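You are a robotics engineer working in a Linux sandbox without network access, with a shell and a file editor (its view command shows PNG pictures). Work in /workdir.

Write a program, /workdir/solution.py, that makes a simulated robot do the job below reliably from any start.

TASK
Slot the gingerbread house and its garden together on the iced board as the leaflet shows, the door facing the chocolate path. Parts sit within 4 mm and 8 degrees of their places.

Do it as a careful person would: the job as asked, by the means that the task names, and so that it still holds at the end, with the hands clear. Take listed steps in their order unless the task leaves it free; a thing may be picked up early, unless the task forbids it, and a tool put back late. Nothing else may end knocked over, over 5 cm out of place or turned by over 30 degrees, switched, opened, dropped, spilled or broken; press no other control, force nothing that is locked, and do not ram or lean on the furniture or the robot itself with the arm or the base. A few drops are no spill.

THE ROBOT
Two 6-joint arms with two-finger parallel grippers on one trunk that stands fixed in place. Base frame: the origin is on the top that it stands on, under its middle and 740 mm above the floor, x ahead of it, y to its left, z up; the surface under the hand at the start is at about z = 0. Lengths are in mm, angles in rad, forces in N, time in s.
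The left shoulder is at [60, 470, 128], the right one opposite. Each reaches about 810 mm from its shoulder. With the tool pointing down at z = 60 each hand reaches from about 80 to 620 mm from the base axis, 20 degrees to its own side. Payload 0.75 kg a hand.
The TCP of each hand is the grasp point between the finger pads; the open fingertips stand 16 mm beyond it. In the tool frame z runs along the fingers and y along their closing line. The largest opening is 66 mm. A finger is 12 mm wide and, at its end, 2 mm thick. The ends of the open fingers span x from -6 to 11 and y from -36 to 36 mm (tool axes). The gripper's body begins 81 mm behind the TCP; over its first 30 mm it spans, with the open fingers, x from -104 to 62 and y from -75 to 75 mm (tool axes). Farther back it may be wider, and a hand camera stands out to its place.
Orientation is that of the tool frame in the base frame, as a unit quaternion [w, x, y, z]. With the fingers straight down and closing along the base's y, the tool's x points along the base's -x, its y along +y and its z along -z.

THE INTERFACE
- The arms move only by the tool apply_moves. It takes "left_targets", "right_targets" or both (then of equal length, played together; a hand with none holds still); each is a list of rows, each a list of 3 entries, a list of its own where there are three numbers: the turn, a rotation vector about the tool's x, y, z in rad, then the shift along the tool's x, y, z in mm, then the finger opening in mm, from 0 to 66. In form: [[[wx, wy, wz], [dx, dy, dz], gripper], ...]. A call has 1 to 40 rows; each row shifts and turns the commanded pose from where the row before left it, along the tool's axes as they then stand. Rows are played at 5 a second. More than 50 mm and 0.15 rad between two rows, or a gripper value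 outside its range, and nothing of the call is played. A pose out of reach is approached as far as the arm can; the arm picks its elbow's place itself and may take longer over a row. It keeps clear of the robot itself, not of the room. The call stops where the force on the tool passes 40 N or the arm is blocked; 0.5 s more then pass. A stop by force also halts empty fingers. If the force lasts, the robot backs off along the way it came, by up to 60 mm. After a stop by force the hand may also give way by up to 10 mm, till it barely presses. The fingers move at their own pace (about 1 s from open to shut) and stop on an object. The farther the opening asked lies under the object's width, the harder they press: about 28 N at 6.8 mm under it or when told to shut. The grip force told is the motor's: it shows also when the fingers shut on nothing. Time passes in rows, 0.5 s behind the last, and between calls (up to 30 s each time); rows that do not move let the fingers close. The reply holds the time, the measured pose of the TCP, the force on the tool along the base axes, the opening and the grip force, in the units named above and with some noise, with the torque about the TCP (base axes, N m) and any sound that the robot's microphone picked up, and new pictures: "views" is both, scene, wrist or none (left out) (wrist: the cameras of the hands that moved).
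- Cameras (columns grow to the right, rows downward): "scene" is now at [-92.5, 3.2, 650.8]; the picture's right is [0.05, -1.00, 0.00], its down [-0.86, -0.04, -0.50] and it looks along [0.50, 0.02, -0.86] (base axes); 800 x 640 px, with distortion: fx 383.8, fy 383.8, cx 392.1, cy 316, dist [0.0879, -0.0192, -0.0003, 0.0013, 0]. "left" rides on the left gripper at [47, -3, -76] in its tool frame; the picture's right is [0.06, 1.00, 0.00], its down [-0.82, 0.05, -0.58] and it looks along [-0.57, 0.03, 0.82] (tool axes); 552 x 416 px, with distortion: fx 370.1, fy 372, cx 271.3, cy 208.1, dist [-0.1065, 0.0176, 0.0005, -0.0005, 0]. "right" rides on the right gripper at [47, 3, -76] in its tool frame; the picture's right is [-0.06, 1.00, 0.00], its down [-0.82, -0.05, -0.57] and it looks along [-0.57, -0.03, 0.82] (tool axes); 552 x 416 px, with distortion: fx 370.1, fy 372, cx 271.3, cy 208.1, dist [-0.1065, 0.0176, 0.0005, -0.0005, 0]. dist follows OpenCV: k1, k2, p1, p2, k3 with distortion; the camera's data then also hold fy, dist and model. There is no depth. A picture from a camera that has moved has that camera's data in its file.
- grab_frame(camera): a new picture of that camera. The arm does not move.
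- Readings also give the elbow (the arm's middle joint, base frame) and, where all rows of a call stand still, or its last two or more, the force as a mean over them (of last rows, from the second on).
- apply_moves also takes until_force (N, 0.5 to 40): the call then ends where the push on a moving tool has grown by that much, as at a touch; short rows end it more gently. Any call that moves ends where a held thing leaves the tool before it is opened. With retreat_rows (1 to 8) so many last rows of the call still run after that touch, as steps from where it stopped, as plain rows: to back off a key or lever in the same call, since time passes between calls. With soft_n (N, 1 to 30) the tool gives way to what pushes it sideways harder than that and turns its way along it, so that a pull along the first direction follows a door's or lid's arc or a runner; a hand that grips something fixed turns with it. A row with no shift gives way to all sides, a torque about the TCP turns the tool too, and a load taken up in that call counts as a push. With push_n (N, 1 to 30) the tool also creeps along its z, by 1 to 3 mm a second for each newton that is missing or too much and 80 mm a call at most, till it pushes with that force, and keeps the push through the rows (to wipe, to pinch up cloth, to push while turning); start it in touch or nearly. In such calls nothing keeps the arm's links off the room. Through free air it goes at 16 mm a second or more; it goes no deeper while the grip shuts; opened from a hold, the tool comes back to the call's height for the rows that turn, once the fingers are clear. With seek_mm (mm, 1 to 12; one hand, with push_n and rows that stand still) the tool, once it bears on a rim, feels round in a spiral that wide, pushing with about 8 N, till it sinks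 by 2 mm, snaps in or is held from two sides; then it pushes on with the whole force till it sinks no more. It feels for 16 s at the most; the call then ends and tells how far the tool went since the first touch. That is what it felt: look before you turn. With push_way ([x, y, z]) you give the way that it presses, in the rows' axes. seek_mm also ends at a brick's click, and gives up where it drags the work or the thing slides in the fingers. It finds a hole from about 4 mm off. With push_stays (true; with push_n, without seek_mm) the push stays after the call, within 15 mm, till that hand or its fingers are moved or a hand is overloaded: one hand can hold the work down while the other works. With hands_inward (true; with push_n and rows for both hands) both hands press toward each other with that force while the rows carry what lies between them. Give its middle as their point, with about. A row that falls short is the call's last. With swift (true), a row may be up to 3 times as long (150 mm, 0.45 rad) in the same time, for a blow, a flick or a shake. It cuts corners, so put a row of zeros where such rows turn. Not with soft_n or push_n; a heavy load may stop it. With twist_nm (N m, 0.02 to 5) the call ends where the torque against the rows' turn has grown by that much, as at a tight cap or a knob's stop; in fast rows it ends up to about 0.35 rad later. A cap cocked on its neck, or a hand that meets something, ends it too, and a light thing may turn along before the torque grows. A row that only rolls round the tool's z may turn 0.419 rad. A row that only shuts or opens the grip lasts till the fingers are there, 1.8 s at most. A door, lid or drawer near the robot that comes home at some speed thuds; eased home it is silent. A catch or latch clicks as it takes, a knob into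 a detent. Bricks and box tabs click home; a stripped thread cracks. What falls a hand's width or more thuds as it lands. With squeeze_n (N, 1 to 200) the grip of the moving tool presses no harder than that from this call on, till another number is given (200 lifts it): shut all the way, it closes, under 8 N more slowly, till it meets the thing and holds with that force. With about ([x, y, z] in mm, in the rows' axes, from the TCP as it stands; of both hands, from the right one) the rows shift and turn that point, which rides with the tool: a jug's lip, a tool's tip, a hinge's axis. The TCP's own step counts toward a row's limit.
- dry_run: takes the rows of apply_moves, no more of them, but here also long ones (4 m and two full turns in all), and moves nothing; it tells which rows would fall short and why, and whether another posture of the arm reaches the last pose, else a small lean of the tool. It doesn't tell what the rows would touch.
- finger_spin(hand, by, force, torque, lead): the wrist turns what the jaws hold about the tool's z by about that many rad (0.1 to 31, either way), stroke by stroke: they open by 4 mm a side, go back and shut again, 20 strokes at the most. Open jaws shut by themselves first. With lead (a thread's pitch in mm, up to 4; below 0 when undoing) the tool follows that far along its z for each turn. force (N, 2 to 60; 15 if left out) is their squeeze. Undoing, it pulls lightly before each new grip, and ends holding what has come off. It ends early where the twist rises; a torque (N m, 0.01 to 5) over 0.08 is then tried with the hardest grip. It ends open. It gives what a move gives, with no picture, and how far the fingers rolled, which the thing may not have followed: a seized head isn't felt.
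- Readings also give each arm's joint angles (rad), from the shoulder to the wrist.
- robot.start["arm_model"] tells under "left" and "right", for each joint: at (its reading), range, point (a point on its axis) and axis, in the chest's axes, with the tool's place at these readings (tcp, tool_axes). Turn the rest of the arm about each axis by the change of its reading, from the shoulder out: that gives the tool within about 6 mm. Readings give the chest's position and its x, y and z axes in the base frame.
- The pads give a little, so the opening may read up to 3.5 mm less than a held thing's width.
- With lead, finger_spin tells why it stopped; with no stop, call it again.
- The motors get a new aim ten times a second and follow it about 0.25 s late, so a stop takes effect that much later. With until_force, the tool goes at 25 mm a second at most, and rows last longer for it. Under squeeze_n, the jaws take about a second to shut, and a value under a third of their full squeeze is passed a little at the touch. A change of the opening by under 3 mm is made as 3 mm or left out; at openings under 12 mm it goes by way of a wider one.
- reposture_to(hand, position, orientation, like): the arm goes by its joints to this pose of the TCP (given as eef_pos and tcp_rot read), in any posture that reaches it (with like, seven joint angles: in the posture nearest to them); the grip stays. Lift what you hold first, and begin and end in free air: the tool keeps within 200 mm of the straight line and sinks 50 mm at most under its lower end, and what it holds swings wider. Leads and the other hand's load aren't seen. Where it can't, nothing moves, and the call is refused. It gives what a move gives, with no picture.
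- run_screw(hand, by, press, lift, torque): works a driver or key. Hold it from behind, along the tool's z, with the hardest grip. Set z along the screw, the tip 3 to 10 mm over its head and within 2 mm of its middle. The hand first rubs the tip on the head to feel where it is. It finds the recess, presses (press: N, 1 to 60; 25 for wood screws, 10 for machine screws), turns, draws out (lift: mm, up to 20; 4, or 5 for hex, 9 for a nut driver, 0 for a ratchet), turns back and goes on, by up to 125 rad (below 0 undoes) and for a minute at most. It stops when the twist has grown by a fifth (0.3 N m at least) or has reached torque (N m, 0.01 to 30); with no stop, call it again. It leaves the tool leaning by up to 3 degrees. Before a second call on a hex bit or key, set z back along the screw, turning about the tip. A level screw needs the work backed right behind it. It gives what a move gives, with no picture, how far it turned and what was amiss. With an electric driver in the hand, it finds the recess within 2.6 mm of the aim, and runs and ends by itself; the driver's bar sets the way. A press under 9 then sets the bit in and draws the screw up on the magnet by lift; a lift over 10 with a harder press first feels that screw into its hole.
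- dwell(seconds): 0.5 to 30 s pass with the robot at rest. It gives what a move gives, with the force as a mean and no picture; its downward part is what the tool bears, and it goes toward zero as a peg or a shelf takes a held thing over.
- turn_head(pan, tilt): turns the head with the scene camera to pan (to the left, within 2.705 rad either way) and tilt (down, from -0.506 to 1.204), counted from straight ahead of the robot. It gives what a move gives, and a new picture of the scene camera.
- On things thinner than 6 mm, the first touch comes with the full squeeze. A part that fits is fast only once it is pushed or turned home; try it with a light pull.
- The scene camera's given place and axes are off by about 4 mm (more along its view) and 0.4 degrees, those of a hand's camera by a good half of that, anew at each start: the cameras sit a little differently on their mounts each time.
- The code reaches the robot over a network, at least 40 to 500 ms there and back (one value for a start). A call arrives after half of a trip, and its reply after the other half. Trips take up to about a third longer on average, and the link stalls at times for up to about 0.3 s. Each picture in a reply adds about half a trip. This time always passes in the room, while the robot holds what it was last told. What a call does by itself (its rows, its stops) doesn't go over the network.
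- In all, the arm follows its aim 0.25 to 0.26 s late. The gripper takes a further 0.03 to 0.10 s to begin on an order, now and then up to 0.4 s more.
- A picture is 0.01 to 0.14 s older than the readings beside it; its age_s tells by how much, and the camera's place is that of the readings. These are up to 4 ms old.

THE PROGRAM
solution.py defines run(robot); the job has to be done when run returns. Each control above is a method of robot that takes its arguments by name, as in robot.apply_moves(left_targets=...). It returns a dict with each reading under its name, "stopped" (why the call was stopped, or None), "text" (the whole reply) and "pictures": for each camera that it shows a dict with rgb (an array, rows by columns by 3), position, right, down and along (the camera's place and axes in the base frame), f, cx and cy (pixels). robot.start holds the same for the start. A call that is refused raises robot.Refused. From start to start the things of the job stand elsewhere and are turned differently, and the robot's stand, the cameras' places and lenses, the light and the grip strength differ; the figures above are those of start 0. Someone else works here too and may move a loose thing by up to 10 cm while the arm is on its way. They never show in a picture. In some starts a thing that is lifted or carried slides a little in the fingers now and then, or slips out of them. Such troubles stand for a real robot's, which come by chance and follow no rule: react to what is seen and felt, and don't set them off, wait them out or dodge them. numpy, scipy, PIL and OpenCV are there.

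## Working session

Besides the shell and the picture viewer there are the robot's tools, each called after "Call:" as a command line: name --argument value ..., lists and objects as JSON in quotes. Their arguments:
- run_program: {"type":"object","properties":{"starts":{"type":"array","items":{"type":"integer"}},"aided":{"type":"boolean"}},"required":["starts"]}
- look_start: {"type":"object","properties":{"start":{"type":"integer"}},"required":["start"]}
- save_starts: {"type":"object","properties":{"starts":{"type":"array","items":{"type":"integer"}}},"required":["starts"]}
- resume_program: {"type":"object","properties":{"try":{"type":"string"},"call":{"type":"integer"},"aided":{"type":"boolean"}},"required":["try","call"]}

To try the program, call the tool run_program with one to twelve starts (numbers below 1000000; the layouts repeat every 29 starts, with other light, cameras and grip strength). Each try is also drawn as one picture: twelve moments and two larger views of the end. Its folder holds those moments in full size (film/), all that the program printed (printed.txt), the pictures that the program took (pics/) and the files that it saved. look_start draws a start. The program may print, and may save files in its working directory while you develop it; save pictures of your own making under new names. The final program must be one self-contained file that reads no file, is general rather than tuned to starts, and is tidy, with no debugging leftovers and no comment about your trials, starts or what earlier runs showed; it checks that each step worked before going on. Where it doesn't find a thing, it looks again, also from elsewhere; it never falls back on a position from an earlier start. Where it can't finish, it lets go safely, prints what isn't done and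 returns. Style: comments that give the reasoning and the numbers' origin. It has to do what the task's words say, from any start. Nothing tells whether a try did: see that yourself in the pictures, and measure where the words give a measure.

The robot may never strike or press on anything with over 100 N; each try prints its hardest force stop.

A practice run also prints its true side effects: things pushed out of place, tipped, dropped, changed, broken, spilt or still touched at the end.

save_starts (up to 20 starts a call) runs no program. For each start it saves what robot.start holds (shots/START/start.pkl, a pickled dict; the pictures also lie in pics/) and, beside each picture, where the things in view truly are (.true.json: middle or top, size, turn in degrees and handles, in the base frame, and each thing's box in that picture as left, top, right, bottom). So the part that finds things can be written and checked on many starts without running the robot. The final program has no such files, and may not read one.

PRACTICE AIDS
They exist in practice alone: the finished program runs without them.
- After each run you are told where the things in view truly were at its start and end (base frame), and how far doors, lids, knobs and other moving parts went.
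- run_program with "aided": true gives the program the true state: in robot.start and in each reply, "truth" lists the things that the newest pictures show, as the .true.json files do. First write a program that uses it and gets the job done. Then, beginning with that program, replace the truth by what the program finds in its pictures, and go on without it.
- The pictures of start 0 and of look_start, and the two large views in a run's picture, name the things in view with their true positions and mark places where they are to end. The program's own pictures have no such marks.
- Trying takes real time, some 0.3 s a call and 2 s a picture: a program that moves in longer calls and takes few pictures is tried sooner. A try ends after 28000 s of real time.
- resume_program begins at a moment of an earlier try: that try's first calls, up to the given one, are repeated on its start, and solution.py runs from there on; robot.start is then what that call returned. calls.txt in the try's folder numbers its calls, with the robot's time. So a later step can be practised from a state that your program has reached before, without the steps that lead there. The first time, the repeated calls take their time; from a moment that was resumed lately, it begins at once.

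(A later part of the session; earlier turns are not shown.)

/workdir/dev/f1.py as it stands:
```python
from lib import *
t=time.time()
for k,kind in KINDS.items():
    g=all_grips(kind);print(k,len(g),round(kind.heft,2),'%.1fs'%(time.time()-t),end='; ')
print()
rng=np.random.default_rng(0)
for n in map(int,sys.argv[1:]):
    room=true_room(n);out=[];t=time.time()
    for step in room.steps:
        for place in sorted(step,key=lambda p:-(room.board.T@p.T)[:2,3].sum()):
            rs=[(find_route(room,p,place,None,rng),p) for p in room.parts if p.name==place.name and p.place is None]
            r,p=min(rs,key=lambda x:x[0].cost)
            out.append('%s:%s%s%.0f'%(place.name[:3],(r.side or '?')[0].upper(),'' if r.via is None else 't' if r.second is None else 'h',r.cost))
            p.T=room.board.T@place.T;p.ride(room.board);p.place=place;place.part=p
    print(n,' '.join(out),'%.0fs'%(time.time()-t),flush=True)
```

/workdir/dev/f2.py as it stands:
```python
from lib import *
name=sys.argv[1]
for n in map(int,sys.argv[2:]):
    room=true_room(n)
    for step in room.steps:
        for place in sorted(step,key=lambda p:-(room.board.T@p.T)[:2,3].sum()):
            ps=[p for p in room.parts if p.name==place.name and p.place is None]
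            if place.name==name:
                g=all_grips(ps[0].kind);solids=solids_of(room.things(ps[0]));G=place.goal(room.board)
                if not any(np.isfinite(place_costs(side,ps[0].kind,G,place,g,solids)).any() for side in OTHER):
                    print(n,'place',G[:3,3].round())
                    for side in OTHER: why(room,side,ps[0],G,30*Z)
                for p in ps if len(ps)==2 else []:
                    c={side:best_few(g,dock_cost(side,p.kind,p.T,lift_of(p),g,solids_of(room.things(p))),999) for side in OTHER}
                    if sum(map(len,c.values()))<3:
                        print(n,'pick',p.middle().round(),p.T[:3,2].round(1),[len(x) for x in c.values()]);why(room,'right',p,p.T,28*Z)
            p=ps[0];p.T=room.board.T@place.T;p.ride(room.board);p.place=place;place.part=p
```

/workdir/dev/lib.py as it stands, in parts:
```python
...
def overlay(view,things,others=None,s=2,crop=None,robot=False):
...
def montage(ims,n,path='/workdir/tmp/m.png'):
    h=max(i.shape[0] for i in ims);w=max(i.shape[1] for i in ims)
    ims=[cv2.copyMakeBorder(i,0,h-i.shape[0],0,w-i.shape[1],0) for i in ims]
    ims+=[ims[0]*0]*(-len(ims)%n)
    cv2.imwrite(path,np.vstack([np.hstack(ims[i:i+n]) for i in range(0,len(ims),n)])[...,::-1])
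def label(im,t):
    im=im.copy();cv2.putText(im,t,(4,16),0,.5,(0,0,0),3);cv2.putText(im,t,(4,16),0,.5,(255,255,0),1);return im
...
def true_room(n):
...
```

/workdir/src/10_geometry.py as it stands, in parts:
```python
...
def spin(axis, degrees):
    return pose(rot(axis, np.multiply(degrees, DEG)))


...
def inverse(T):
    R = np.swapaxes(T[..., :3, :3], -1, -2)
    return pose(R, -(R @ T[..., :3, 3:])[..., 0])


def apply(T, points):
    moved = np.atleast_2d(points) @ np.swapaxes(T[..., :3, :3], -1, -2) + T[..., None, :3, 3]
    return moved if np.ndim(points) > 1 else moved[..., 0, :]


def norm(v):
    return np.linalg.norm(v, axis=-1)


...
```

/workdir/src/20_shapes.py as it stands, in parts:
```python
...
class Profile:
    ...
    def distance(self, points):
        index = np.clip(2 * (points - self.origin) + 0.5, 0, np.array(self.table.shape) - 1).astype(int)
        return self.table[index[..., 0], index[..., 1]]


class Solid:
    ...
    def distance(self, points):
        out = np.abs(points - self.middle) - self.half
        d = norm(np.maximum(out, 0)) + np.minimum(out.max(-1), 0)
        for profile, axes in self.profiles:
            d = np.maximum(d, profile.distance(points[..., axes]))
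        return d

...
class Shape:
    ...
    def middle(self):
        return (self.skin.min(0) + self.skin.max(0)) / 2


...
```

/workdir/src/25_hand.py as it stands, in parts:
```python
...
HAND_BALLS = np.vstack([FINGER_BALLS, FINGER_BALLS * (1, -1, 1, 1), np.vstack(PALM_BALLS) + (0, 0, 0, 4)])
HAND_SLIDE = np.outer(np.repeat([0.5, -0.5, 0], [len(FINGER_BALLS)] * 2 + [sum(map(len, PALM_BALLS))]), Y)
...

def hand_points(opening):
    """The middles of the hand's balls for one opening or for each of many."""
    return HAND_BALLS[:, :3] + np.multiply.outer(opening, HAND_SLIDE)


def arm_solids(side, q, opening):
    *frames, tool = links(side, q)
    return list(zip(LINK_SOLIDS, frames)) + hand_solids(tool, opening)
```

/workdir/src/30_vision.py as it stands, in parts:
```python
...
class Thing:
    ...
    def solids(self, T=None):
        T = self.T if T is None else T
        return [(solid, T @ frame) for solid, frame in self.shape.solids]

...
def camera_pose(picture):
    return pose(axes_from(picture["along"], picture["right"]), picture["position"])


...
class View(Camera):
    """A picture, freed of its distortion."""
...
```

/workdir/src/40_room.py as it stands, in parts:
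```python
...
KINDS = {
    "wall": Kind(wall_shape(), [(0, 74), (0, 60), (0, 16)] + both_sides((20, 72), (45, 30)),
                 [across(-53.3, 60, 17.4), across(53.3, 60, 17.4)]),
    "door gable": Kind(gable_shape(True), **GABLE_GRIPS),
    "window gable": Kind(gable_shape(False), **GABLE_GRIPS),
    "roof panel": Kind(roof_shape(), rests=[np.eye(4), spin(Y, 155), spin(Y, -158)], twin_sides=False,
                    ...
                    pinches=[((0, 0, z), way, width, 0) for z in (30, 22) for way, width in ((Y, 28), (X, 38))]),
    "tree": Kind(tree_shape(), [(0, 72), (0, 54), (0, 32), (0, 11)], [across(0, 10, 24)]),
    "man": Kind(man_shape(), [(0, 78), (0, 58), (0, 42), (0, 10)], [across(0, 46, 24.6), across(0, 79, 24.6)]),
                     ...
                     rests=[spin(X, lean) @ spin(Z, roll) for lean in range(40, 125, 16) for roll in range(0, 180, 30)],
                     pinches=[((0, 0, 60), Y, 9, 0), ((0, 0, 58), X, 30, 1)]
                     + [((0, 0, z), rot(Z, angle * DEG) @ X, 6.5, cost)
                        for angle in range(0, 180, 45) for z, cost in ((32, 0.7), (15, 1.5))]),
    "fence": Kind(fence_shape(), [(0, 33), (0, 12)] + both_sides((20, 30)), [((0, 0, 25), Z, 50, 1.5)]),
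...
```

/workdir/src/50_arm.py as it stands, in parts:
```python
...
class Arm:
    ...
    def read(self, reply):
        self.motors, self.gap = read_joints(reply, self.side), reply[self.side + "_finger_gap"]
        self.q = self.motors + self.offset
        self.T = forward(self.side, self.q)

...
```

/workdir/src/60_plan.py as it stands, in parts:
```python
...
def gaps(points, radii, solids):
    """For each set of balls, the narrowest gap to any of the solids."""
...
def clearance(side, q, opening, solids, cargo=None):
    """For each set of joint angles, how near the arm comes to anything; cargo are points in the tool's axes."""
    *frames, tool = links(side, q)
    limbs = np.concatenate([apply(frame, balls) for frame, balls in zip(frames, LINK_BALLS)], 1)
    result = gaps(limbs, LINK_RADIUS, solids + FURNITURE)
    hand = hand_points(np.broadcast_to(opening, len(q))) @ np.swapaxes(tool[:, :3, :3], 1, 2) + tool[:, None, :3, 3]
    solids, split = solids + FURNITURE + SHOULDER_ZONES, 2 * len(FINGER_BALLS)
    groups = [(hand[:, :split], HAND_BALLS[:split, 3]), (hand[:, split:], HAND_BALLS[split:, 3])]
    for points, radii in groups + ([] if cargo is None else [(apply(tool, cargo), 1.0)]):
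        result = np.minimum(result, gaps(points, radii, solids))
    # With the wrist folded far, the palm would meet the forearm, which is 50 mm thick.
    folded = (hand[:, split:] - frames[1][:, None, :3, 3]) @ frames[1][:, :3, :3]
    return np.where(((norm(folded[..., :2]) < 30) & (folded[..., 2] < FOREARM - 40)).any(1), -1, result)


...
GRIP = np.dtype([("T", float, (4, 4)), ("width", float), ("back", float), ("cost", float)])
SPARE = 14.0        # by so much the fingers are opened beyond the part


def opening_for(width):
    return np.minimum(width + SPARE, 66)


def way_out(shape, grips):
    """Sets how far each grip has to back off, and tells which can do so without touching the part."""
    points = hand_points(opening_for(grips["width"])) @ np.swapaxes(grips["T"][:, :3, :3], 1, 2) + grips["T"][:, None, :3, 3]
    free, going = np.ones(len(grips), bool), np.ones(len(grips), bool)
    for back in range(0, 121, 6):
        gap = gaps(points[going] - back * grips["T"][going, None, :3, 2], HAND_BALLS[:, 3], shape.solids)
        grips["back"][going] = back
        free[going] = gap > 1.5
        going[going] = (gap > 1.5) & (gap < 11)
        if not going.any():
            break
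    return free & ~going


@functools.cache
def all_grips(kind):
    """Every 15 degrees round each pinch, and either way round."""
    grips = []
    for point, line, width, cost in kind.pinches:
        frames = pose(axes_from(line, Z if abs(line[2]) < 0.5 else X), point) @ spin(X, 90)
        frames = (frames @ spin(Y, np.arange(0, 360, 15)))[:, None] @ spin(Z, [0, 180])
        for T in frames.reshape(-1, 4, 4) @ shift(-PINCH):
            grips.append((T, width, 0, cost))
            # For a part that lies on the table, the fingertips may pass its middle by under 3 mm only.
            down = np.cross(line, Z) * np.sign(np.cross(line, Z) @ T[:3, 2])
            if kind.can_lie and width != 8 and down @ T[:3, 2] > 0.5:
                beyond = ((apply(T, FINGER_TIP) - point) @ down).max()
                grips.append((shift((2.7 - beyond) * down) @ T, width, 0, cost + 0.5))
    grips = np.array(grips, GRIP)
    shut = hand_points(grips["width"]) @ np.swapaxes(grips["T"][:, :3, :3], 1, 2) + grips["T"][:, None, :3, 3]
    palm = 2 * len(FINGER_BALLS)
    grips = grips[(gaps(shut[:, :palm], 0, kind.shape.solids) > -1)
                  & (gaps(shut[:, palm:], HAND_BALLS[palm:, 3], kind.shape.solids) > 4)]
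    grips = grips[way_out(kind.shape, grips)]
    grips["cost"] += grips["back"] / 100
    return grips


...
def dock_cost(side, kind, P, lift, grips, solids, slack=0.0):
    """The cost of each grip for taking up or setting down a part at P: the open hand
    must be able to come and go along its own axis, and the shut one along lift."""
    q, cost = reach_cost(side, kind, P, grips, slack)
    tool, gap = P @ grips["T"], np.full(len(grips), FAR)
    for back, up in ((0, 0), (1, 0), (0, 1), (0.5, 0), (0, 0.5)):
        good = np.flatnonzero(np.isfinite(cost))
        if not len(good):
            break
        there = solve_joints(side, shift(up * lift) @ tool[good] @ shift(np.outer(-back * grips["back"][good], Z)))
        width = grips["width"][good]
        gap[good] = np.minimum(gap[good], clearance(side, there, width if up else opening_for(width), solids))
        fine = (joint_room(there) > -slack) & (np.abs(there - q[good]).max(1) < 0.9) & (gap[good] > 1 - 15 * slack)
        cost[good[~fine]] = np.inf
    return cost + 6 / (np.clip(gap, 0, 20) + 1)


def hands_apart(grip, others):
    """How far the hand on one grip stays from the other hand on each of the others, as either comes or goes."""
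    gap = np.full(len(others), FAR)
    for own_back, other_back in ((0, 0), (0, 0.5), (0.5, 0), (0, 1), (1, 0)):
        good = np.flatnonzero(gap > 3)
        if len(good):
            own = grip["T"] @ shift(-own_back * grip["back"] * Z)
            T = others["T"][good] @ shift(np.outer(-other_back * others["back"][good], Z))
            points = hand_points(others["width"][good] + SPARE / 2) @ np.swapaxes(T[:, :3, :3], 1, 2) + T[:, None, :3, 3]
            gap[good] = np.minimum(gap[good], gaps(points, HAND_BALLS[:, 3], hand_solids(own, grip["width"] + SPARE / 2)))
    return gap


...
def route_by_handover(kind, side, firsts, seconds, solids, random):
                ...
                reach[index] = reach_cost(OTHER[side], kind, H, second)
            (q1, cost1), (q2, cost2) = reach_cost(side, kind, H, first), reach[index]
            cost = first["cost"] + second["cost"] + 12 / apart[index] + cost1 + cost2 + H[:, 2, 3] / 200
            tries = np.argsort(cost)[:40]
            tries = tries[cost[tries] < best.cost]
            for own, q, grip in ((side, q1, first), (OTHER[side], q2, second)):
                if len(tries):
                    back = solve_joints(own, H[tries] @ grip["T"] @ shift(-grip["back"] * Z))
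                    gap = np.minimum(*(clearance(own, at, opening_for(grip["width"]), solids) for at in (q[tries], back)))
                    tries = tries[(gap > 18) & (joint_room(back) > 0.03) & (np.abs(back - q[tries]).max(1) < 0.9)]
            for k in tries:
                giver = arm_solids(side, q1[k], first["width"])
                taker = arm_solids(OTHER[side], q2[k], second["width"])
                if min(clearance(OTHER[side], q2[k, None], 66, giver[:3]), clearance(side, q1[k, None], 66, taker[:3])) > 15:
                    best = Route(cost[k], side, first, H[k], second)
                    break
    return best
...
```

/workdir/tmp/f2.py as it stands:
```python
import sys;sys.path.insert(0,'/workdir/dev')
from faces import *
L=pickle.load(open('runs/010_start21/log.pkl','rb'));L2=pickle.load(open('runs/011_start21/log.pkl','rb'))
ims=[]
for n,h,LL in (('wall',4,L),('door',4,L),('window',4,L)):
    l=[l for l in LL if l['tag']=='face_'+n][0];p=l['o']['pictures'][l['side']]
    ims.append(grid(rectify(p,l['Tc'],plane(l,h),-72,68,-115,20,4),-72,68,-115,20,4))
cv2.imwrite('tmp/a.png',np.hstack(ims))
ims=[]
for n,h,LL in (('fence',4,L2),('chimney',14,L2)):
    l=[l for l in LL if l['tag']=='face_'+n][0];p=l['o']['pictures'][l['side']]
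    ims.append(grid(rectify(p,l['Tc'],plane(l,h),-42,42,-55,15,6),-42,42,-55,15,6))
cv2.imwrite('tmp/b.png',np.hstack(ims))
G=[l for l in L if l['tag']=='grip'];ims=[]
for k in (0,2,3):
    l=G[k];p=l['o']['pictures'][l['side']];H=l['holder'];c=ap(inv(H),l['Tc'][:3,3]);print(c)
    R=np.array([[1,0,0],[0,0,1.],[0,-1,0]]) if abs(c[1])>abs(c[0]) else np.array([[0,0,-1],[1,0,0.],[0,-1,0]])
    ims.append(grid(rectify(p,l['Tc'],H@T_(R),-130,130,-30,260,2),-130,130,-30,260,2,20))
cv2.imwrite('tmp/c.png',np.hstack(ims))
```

```bash
cd /workdir; cat > dev/t8.py <<'E'
from lib import *
ims=[]
for n in (0,5,7,9,10,11,15,16,17,20,24,27,6,22,4):
    s=pickle.load(open(f'shots/{n}/start.pkl','rb'));room=true_room(n)
    p=s['pictures']['scene'];v=View(p,camera_pose(p),[])
    lo=min(room.parts[-2:],key=lambda p:norm(p.middle()-(320,-120,0)))
    im=label(overlay(v,[],s=3,crop=(lo.middle(),300,300)),str(n));ims.append(im)
    c=lo.middle();db=room.board.shape.solids[0][0].distance(apply(inverse(room.board.T),c*(1,1,0)+5*Z)[None]);dt=room.tray.shape.solids[0][0].distance(apply(inverse(room.tray.T),c*(1,1,0)+5*Z)[None])
    print(n,c.round(),db.round(),dt.round())
montage(ims,5)
E
python3 dev/t8.py
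```

```text
0 [ 267. -155.    5.] [40.] [21.]
5 [ 326. -120.   27.] [16.] [20.]
7 [ 268. -135.   11.] [12.] [5.]
9 [ 324. -131.    5.] [22.] [9.]
10 [ 269. -121.    5.] [17.] [60.]
11 [ 284. -133.    5.] [25.] [7.]
15 [ 411. -124.    5.] [58.] [16.]
16 [ 223. -116.   31.] [1.] [24.]
17 [ 255. -120.   20.] [20.] [82.]
20 [ 348. -112.   31.] [-3.] [28.]
24 [ 277. -165.   10.] [61.] [3.]
27 [ 324. -132.    5.] [38.] [8.]
6 [ 243. -173.    5.] [58.] [28.]
22 [ 424. -178.   10.] [70.] [38.]
4 [ 305. -216.   45.] [108.] [-5.]
```

View /workdir/tmp/m.png

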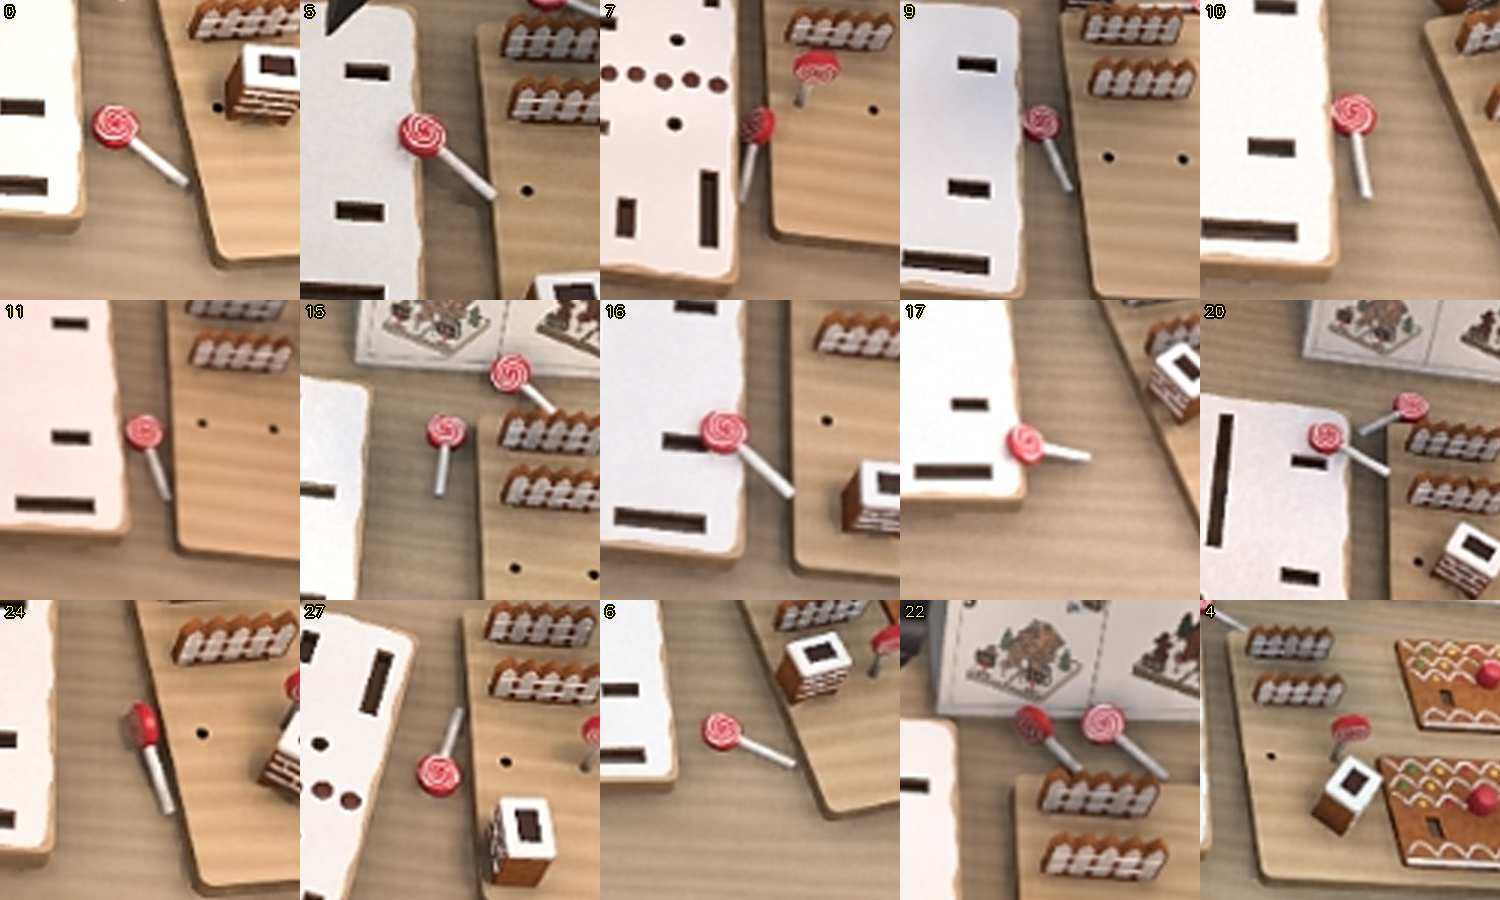

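```bash
cd /workdir; python3 - <<'E'
p='src/60_plan.py';s=open(p).read()
s=s.replace('''SPARE = 14.0        # by so much the fingers are opened beyond the part


def opening_for(width):
    return np.minimum(width + SPARE, 66)
''','''SPARE = 7.0         # the fingers need to open at least so much beyond the part
TILTS = np.r_[np.arange(0, 360, 15), -22.5, -7.5, 7.5, 22.5] + 90
''')
s=s.replace('opening_for(grips["width"])','grips["width"] + SPARE').replace('width if up else opening_for(width)','width + (0 if up else SPARE)').replace('opening_for(grip["width"])','grip["width"] + SPARE')
s=s.replace('SPARE / 2','SPARE')
s=s.replace('np.arange(0, 360, 15)))[:, None] @ spin(Z, [0, 180])','TILTS))[:, None] @ spin(Z, [0, 180])')
s=s.replace('"""Every 15 degrees round each pinch, and either way round."""','"""All round each pinch, most finely from above, and either way round."""')
s=s.replace("(norm(folded[..., :2]) < 30)","(norm(folded[..., :2]) < 28)")
open(p,'w').write(s)
p='src/40_room.py';s=open(p).read()
s=s.replace("[(0, 72), (0, 54), (0, 32), (0, 11)]","[(0, 76), (0, 54), (0, 32), (0, 11)]")
s=s.replace("pinches=[((0, 0, 60), Y, 9, 0), ((0, 0, 58), X, 30, 1)]","pinches=[((x, 0, 60), Y, 9, abs(x) / 12) for x in (0, -12, 12)] + [((0, 0, 58), X, 30, 1)]")
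s=s.replace("for angle in range(0, 180, 45) for z, cost in ((32, 0.7), (15, 1.5))]","for angle in (0, 15, 45, 90, 135, 165) for z, cost in ((33, 0.7), (15, 1.5))]")
open(p,'w').write(s)
E
sed -i 's/opening_for(g\[.width.\])/g["width"]+SPARE/' dev/lib.py
python3 - <<'E'
import sys;sys.path.insert(0,'/workdir/dev')
from lib import *
g=all_grips(KINDS['wall'])
print(np.unique(np.round(np.degrees(np.arctan2(g['T'][:,0,2],-g['T'][:,2,2])))))
E
export OMP_NUM_THREADS=1 OPENBLAS_NUM_THREADS=1;(python3 dev/f1.py 0 2 4 7 9 10 > tmp/a.txt &  python3 dev/f1.py 11 15 19 20 26 27 28| tail -n +2 > tmp/b.txt; wait); cat tmp/a.txt tmp/b.txt
```

```text
[-180. -172. -165. -157. -150. -135. -120. -105.  -90.  -75.  -60.  -30.  -15.    0.   15.   30.   60.   75.   90.  105.  120.  135.  150.  157.  165.  172.]
wall 94 0.95 0.2s; door gable 122 1.27 0.5s; window gable 122 1.27 0.8s; roof panel 169 1.07 1.2s; chimney 224 0.15 1.6s; tree 178 0.4 1.8s; man 174 0.41 2.0s; snowman 271 0.31 2.3s; lollipop 984 0.18 4.2s; fence 172 0.3 4.4s; 
0 wal:L1 wal:L2 win:L1 doo:L1 roo:Rt7 roo:R2 chi:R2 tre:L1 tre:Lh8 man:L1 sno:L2 lol:Rh9 lol:?inf fen:Rh8 fen:R1 13s
2 wal:L1 wal:L2 win:L1 doo:L1 roo:Rt7 roo:R2 chi:R1 tre:L1 tre:Lh7 man:L1 sno:L2 lol:Rh11 lol:Rh11 fen:Rh8 fen:R1 14s
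4 wal:L1 wal:L2 win:L1 doo:L1 roo:R6 roo:R2 chi:R1 tre:L1 tre:Lh7 man:L1 sno:L2 lol:R2 lol:?inf fen:Rh8 fen:R2 11s
7 wal:L1 wal:L1 win:L1 doo:L1 roo:R2 roo:R2 chi:Rh9 tre:?inf tre:L1 sno:Lh3 man:L1 lol:R2 lol:?inf fen:R1 fen:R1 9s
9 wal:L1 wal:L2 win:L1 doo:L1 roo:Rt7 roo:R2 chi:R5 tre:L1 tre:Lh8 man:L1 sno:L2 lol:Rh10 lol:?inf fen:Rh8 fen:R2 13s
10 wal:L2 wal:?inf win:L1 doo:L1 roo:Rt7 roo:R3 chi:R2 tre:L1 tre:Lh7 man:L1 sno:L2 lol:R2 lol:?inf fen:L6 fen:R2 12s
11 wal:L1 wal:L2 win:L1 doo:L1 roo:R4 roo:R2 chi:R2 tre:L1 tre:Lh7 man:L1 sno:L2 lol:Rh10 lol:?inf fen:Rh8 fen:R2 12s
15 wal:L2 wal:L1 doo:L1 win:L1 roo:R2 roo:R2 chi:Rh9 tre:?inf tre:L1 man:L1 sno:L1 lol:Rh10 lol:?inf fen:Rh8 fen:Rh8 9s
19 wal:L1 wal:L1 doo:L1 win:L1 roo:R2 roo:R2 chi:R1 tre:Lh3 tre:L1 man:L1 sno:L1 lol:Rh11 lol:Rh11 fen:Rh8 fen:Rh8 11s
20 wal:L2 wal:L4 win:L1 doo:L1 roo:R4 roo:R2 chi:R1 tre:L1 tre:Lh8 man:L1 sno:L2 lol:Rh9 lol:Rh11 fen:Rh8 fen:R2 10s
26 wal:L1 wal:L2 win:L1 doo:L1 roo:R4 roo:R2 chi:R1 tre:L1 tre:Lh7 man:L1 sno:L2 lol:R2 lol:Rh10 fen:Rh8 fen:R1 10s
27 wal:L1 wal:L1 win:L1 doo:L1 roo:R2 roo:R2 chi:L2 tre:L1 tre:L1 sno:L2 man:L1 lol:R2 lol:?inf fen:R1 fen:R2 7s
28 wal:L1 wal:L2 doo:L1 win:L5 roo:R2 roo:R2 chi:R1 tre:?inf tre:L1 man:L1 sno:L1 lol:Rh10 lol:Rh10 fen:Rh9 fen:R2 7s
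```

```bash
cd /workdir; python3 - <<'E'
p='src/60_plan.py';s=open(p).read()
s=s.replace("22.5] + 90","22.5] - 90")
a=s.index('def way_out');b=s.index('@functools.cache')
s=s[:a]+'''def hand_at(T, opening):
    """The middles of the hand's balls for each of these tool poses and openings."""
    return hand_points(opening) @ np.swapaxes(T[:, :3, :3], 1, 2) + T[:, None, :3, 3]


def way_out(shape, grips):
    """Sets how far each grip has to back off, and tells which fit the part, both shut and on that way."""
    radii = np.where(HAND_SLIDE.any(1), 0, HAND_BALLS[:, 3] + 4)
    free = gaps(hand_at(grips["T"], grips["width"]), radii, shape.solids) > -1
    going, points = free.copy(), hand_at(grips["T"], grips["width"] + SPARE)
    for back in range(0, 121, 6):
        if going.any():
            gap = gaps(points[going] - back * grips["T"][going, None, :3, 2], radii, shape.solids)
            grips["back"][going], free[going] = back, gap > 1.5
            going[going] = (gap > 1.5) & (gap < 11)
    return free & ~going


'''+s[b:]
a=s.index('    shut = hand_points(grips["width"])');b=s.index('    grips = grips[way_out')
s=s[:a]+s[b:]
s=s.replace('''hand = hand_points(np.broadcast_to(opening, len(q))) @ np.swapaxes(tool[:, :3, :3], 1, 2) + tool[:, None, :3, 3]''','hand = hand_at(tool, opening)')
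s=s.replace('''points = hand_points(others["width"][good] + SPARE) @ np.swapaxes(T[:, :3, :3], 1, 2) + T[:, None, :3, 3]''','points = hand_at(T, others["width"][good] + SPARE)')
a=s.index('def hand_at');b=s.index('def way_out');s=s[:a]+s[b:]
open(p,'w').write(s)
p='src/25_hand.py';s=open(p).read()
a=s.index('def hand_points');b=s.index('def arm_solids')
s=s[:a]+'''def hand_at(T, opening):
    """The middles of the hand's balls for each of these tool poses and openings."""
    return (HAND_BALLS[:, :3] + np.multiply.outer(opening, HAND_SLIDE)) @ np.swapaxes(T[:, :3, :3], 1, 2) + T[:, None, :3, 3]


'''+s[b:]
open(p,'w').write(s)
E
export OMP_NUM_THREADS=1 OPENBLAS_NUM_THREADS=1;(python3 dev/f1.py 0 2 4 7 9 10 > tmp/a.txt &  python3 dev/f1.py 11 15 19 20 26 27 28| tail -n +2 > tmp/b.txt; wait); cat tmp/a.txt tmp/b.txt; python3 dev/f2.py lollipop 0 4 15
```

```text
wall 232 0.95 0.5s; door gable 314 1.27 1.0s; window gable 314 1.27 1.6s; roof panel 306 1.07 2.4s; chimney 224 0.15 2.7s; tree 236 0.4 3.0s; man 261 0.41 3.3s; snowman 350 0.31 3.7s; lollipop 1024 0.18 5.7s; fence 280 0.3 6.1s; 
0 wal:L1 wal:L2 win:L1 doo:L1 roo:Rt7 roo:R2 chi:R2 tre:L1 tre:Lh3 man:L1 sno:L2 lol:Rh9 lol:?inf fen:Rh8 fen:R1 17s
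2 wal:L1 wal:L2 win:L1 doo:L1 roo:Rt7 roo:R2 chi:R1 tre:L1 tre:Lh3 man:L1 sno:L2 lol:Rh11 lol:Rh11 fen:Rh8 fen:R1 17s
4 wal:L1 wal:L2 win:L1 doo:L1 roo:R6 roo:R2 chi:R1 tre:L1 tre:Lh3 man:L1 sno:L2 lol:R2 lol:?inf fen:Rh8 fen:R1 14s
7 wal:L1 wal:L1 win:L1 doo:L1 roo:R2 roo:R2 chi:Rh9 tre:L2 tre:L1 sno:Lh3 man:L1 lol:R2 lol:?inf fen:R1 fen:R1 13s
9 wal:L1 wal:L2 win:L1 doo:L1 roo:Rt7 roo:R2 chi:R5 tre:L1 tre:Lh3 man:L1 sno:L1 lol:Rh10 lol:?inf fen:Rh9 fen:R1 17s
10 wal:L2 wal:L4 win:L1 doo:L1 roo:Rt7 roo:R3 chi:R2 tre:L1 tre:Lh3 man:L1 sno:L2 lol:R2 lol:?inf fen:L6 fen:R2 15s
11 wal:L1 wal:L2 win:L1 doo:L1 roo:R4 roo:R2 chi:R2 tre:L1 tre:Lh3 man:L1 sno:L2 lol:Rh10 lol:?inf fen:Rh8 fen:R1 15s
15 wal:L1 wal:L1 doo:L1 win:L1 roo:R2 roo:R2 chi:Rh9 tre:?inf tre:L1 man:L1 sno:L1 lol:Rh10 lol:?inf fen:Rh4 fen:Rh9 15s
19 wal:L1 wal:L1 doo:L1 win:L1 roo:R2 roo:R2 chi:R1 tre:Lh3 tre:L1 man:L1 sno:L1 lol:Rh11 lol:Rh12 fen:Rh4 fen:Rh10 17s
20 wal:L2 wal:L4 win:L1 doo:L1 roo:R4 roo:R2 chi:R1 tre:L1 tre:Lh3 man:L1 sno:L2 lol:Rh10 lol:Rh11 fen:Rh9 fen:R2 14s
26 wal:L1 wal:L2 win:L1 doo:L1 roo:R4 roo:R2 chi:R1 tre:L1 tre:Lh3 man:L1 sno:L2 lol:R2 lol:Rh10 fen:Rh8 fen:R1 14s
27 wal:L1 wal:L1 win:L1 doo:L1 roo:R2 roo:R2 chi:L2 tre:L1 tre:L1 sno:L2 man:L1 lol:R2 lol:?inf fen:R1 fen:R2 10s
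28 wal:L1 wal:L2 doo:L1 win:L2 roo:R2 roo:R2 chi:R1 tre:Lh3 tre:L1 man:L1 sno:L1 lol:Rh10 lol:Rh10 fen:Rh4 fen:R2 19s
0 pick [ 267. -155.    5.] [0.7 0.7 0. ] [0, 0]
      right [ 0.  4. 33.] w6 z[-0. -1.  0.] x[-0. -0. -1.] b18 c1.4 gaps [ 0.8  9.2 17. ] tray room [0.62 0.67 0.71] [ 1.   0.3  1.9 -0.   0.9  0.2]
      right [ 2.  6. 33.] w6 z[-0.2 -0.8  0.5] x[-0.1 -0.5 -0.9] b24 c1.4 gaps [ 0.1 10.3 19.6] room room [0.19 0.25 0.25] [ 1.2  0.1  2.3 -1.   0.5  1.2]
      right [ 1.  5. 33.] w6 z[-0.2 -0.9  0.3] x[-0.1 -0.2 -1. ] b18 c1.4 gaps [ 0.1 11.  18.6] room room [0.43 0.48 0.51] [ 1.2  0.2  2.1 -0.5  0.7  0.7]
4 pick [ 463. -125.    5.] [0.6 0.8 0. ] [0, 0]
      right [-1.  4. 15.] w6 z[ 0.3 -1.   0. ] x[ 0. -0. -1.] b18 c2.2 gaps [ 0.1  6.1 15.1] room room [0.35 0.36 0.38] [ 0.6  0.8  1.1  0.2  1.4 -0.4]
      right [-1.  4. 15.] w6 z[ 0.3 -1.   0. ] x[0. 0. 1.] b18 c2.2 gaps [ 0.1 10.8 19.8] room room [0.22 0.21 0.2 ] [0.6 0.7 1.2 0.2 1.4 2.7]
      right [-1.  5. 15.] w6 z[ 0.2 -0.9  0.3] x[ 0.1 -0.2 -1. ] b18 c2.2 gaps [ 0.1 11.3 18.1] room room [0.51 0.55 0.55] [ 0.6  0.6  1.5  0.4  1.  -0.6]
15 pick [ 411. -124.    5.] [ 1.  -0.1  0. ] [0, 0]
      right [ 0.  6. 58.] w30 z[-0.  -0.9 -0.5] x[ 0.   0.5 -0.9] b24 c1.7 gaps [-1. -1. -1.] room room [0.07 0.01 0.1 ] [0.6 1.1 0.5 0.4 2.  0.8]
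      right [ 0.  0. 58.] w30 z[-0.  -0.9 -0.5] x[ 0.  -0.5  0.9] b30 c1.3 gaps [-1. -1. -1.] room room [0.11 0.05 0.14] [ 0.6  1.   0.6  0.4  1.9 -2.4]
      right [ 0.  6. 58.] w30 z[-0.  -0.9 -0.5] x[ 0.  -0.5  0.9] b24 c1.7 gaps [-1. -1. -1.] room room [0.12 0.07 0.14] [ 0.6  1.   0.6  0.4  1.9 -2.4]
15 pick [ 474. -191.    9.] [0.8 0.6 0.2] [0, 2]
      right [ 0.  4. 33.] w6 z[-0. -1.  0.] x[-0. -0. -1.] b18 c1.4 gaps [ 4.5 12.8 21.9] fence room [0.59 0.62 0.63] [ 0.6  0.5  1.5  0.   0.9 -0.1]
      right [-1.  5. 33.] w6 z[ 0.2 -0.9  0.3] x[ 0.1 -0.2 -1. ] b18 c1.4 gaps [ 1.4  9.6 16. ] fence room [0.36 0.39 0.42] [ 0.4  0.4  1.8  0.6  0.7 -0.7]
      right [ 0.  0. 33.] w6 z[-0. -1.  0.] x[-0. -0. -1.] b24 c0.9 gaps [ 0.5 13.2 20. ] room room [0.58 0.63 0.62] [ 0.6  0.5  1.5  0.   0.9 -0.1]
```

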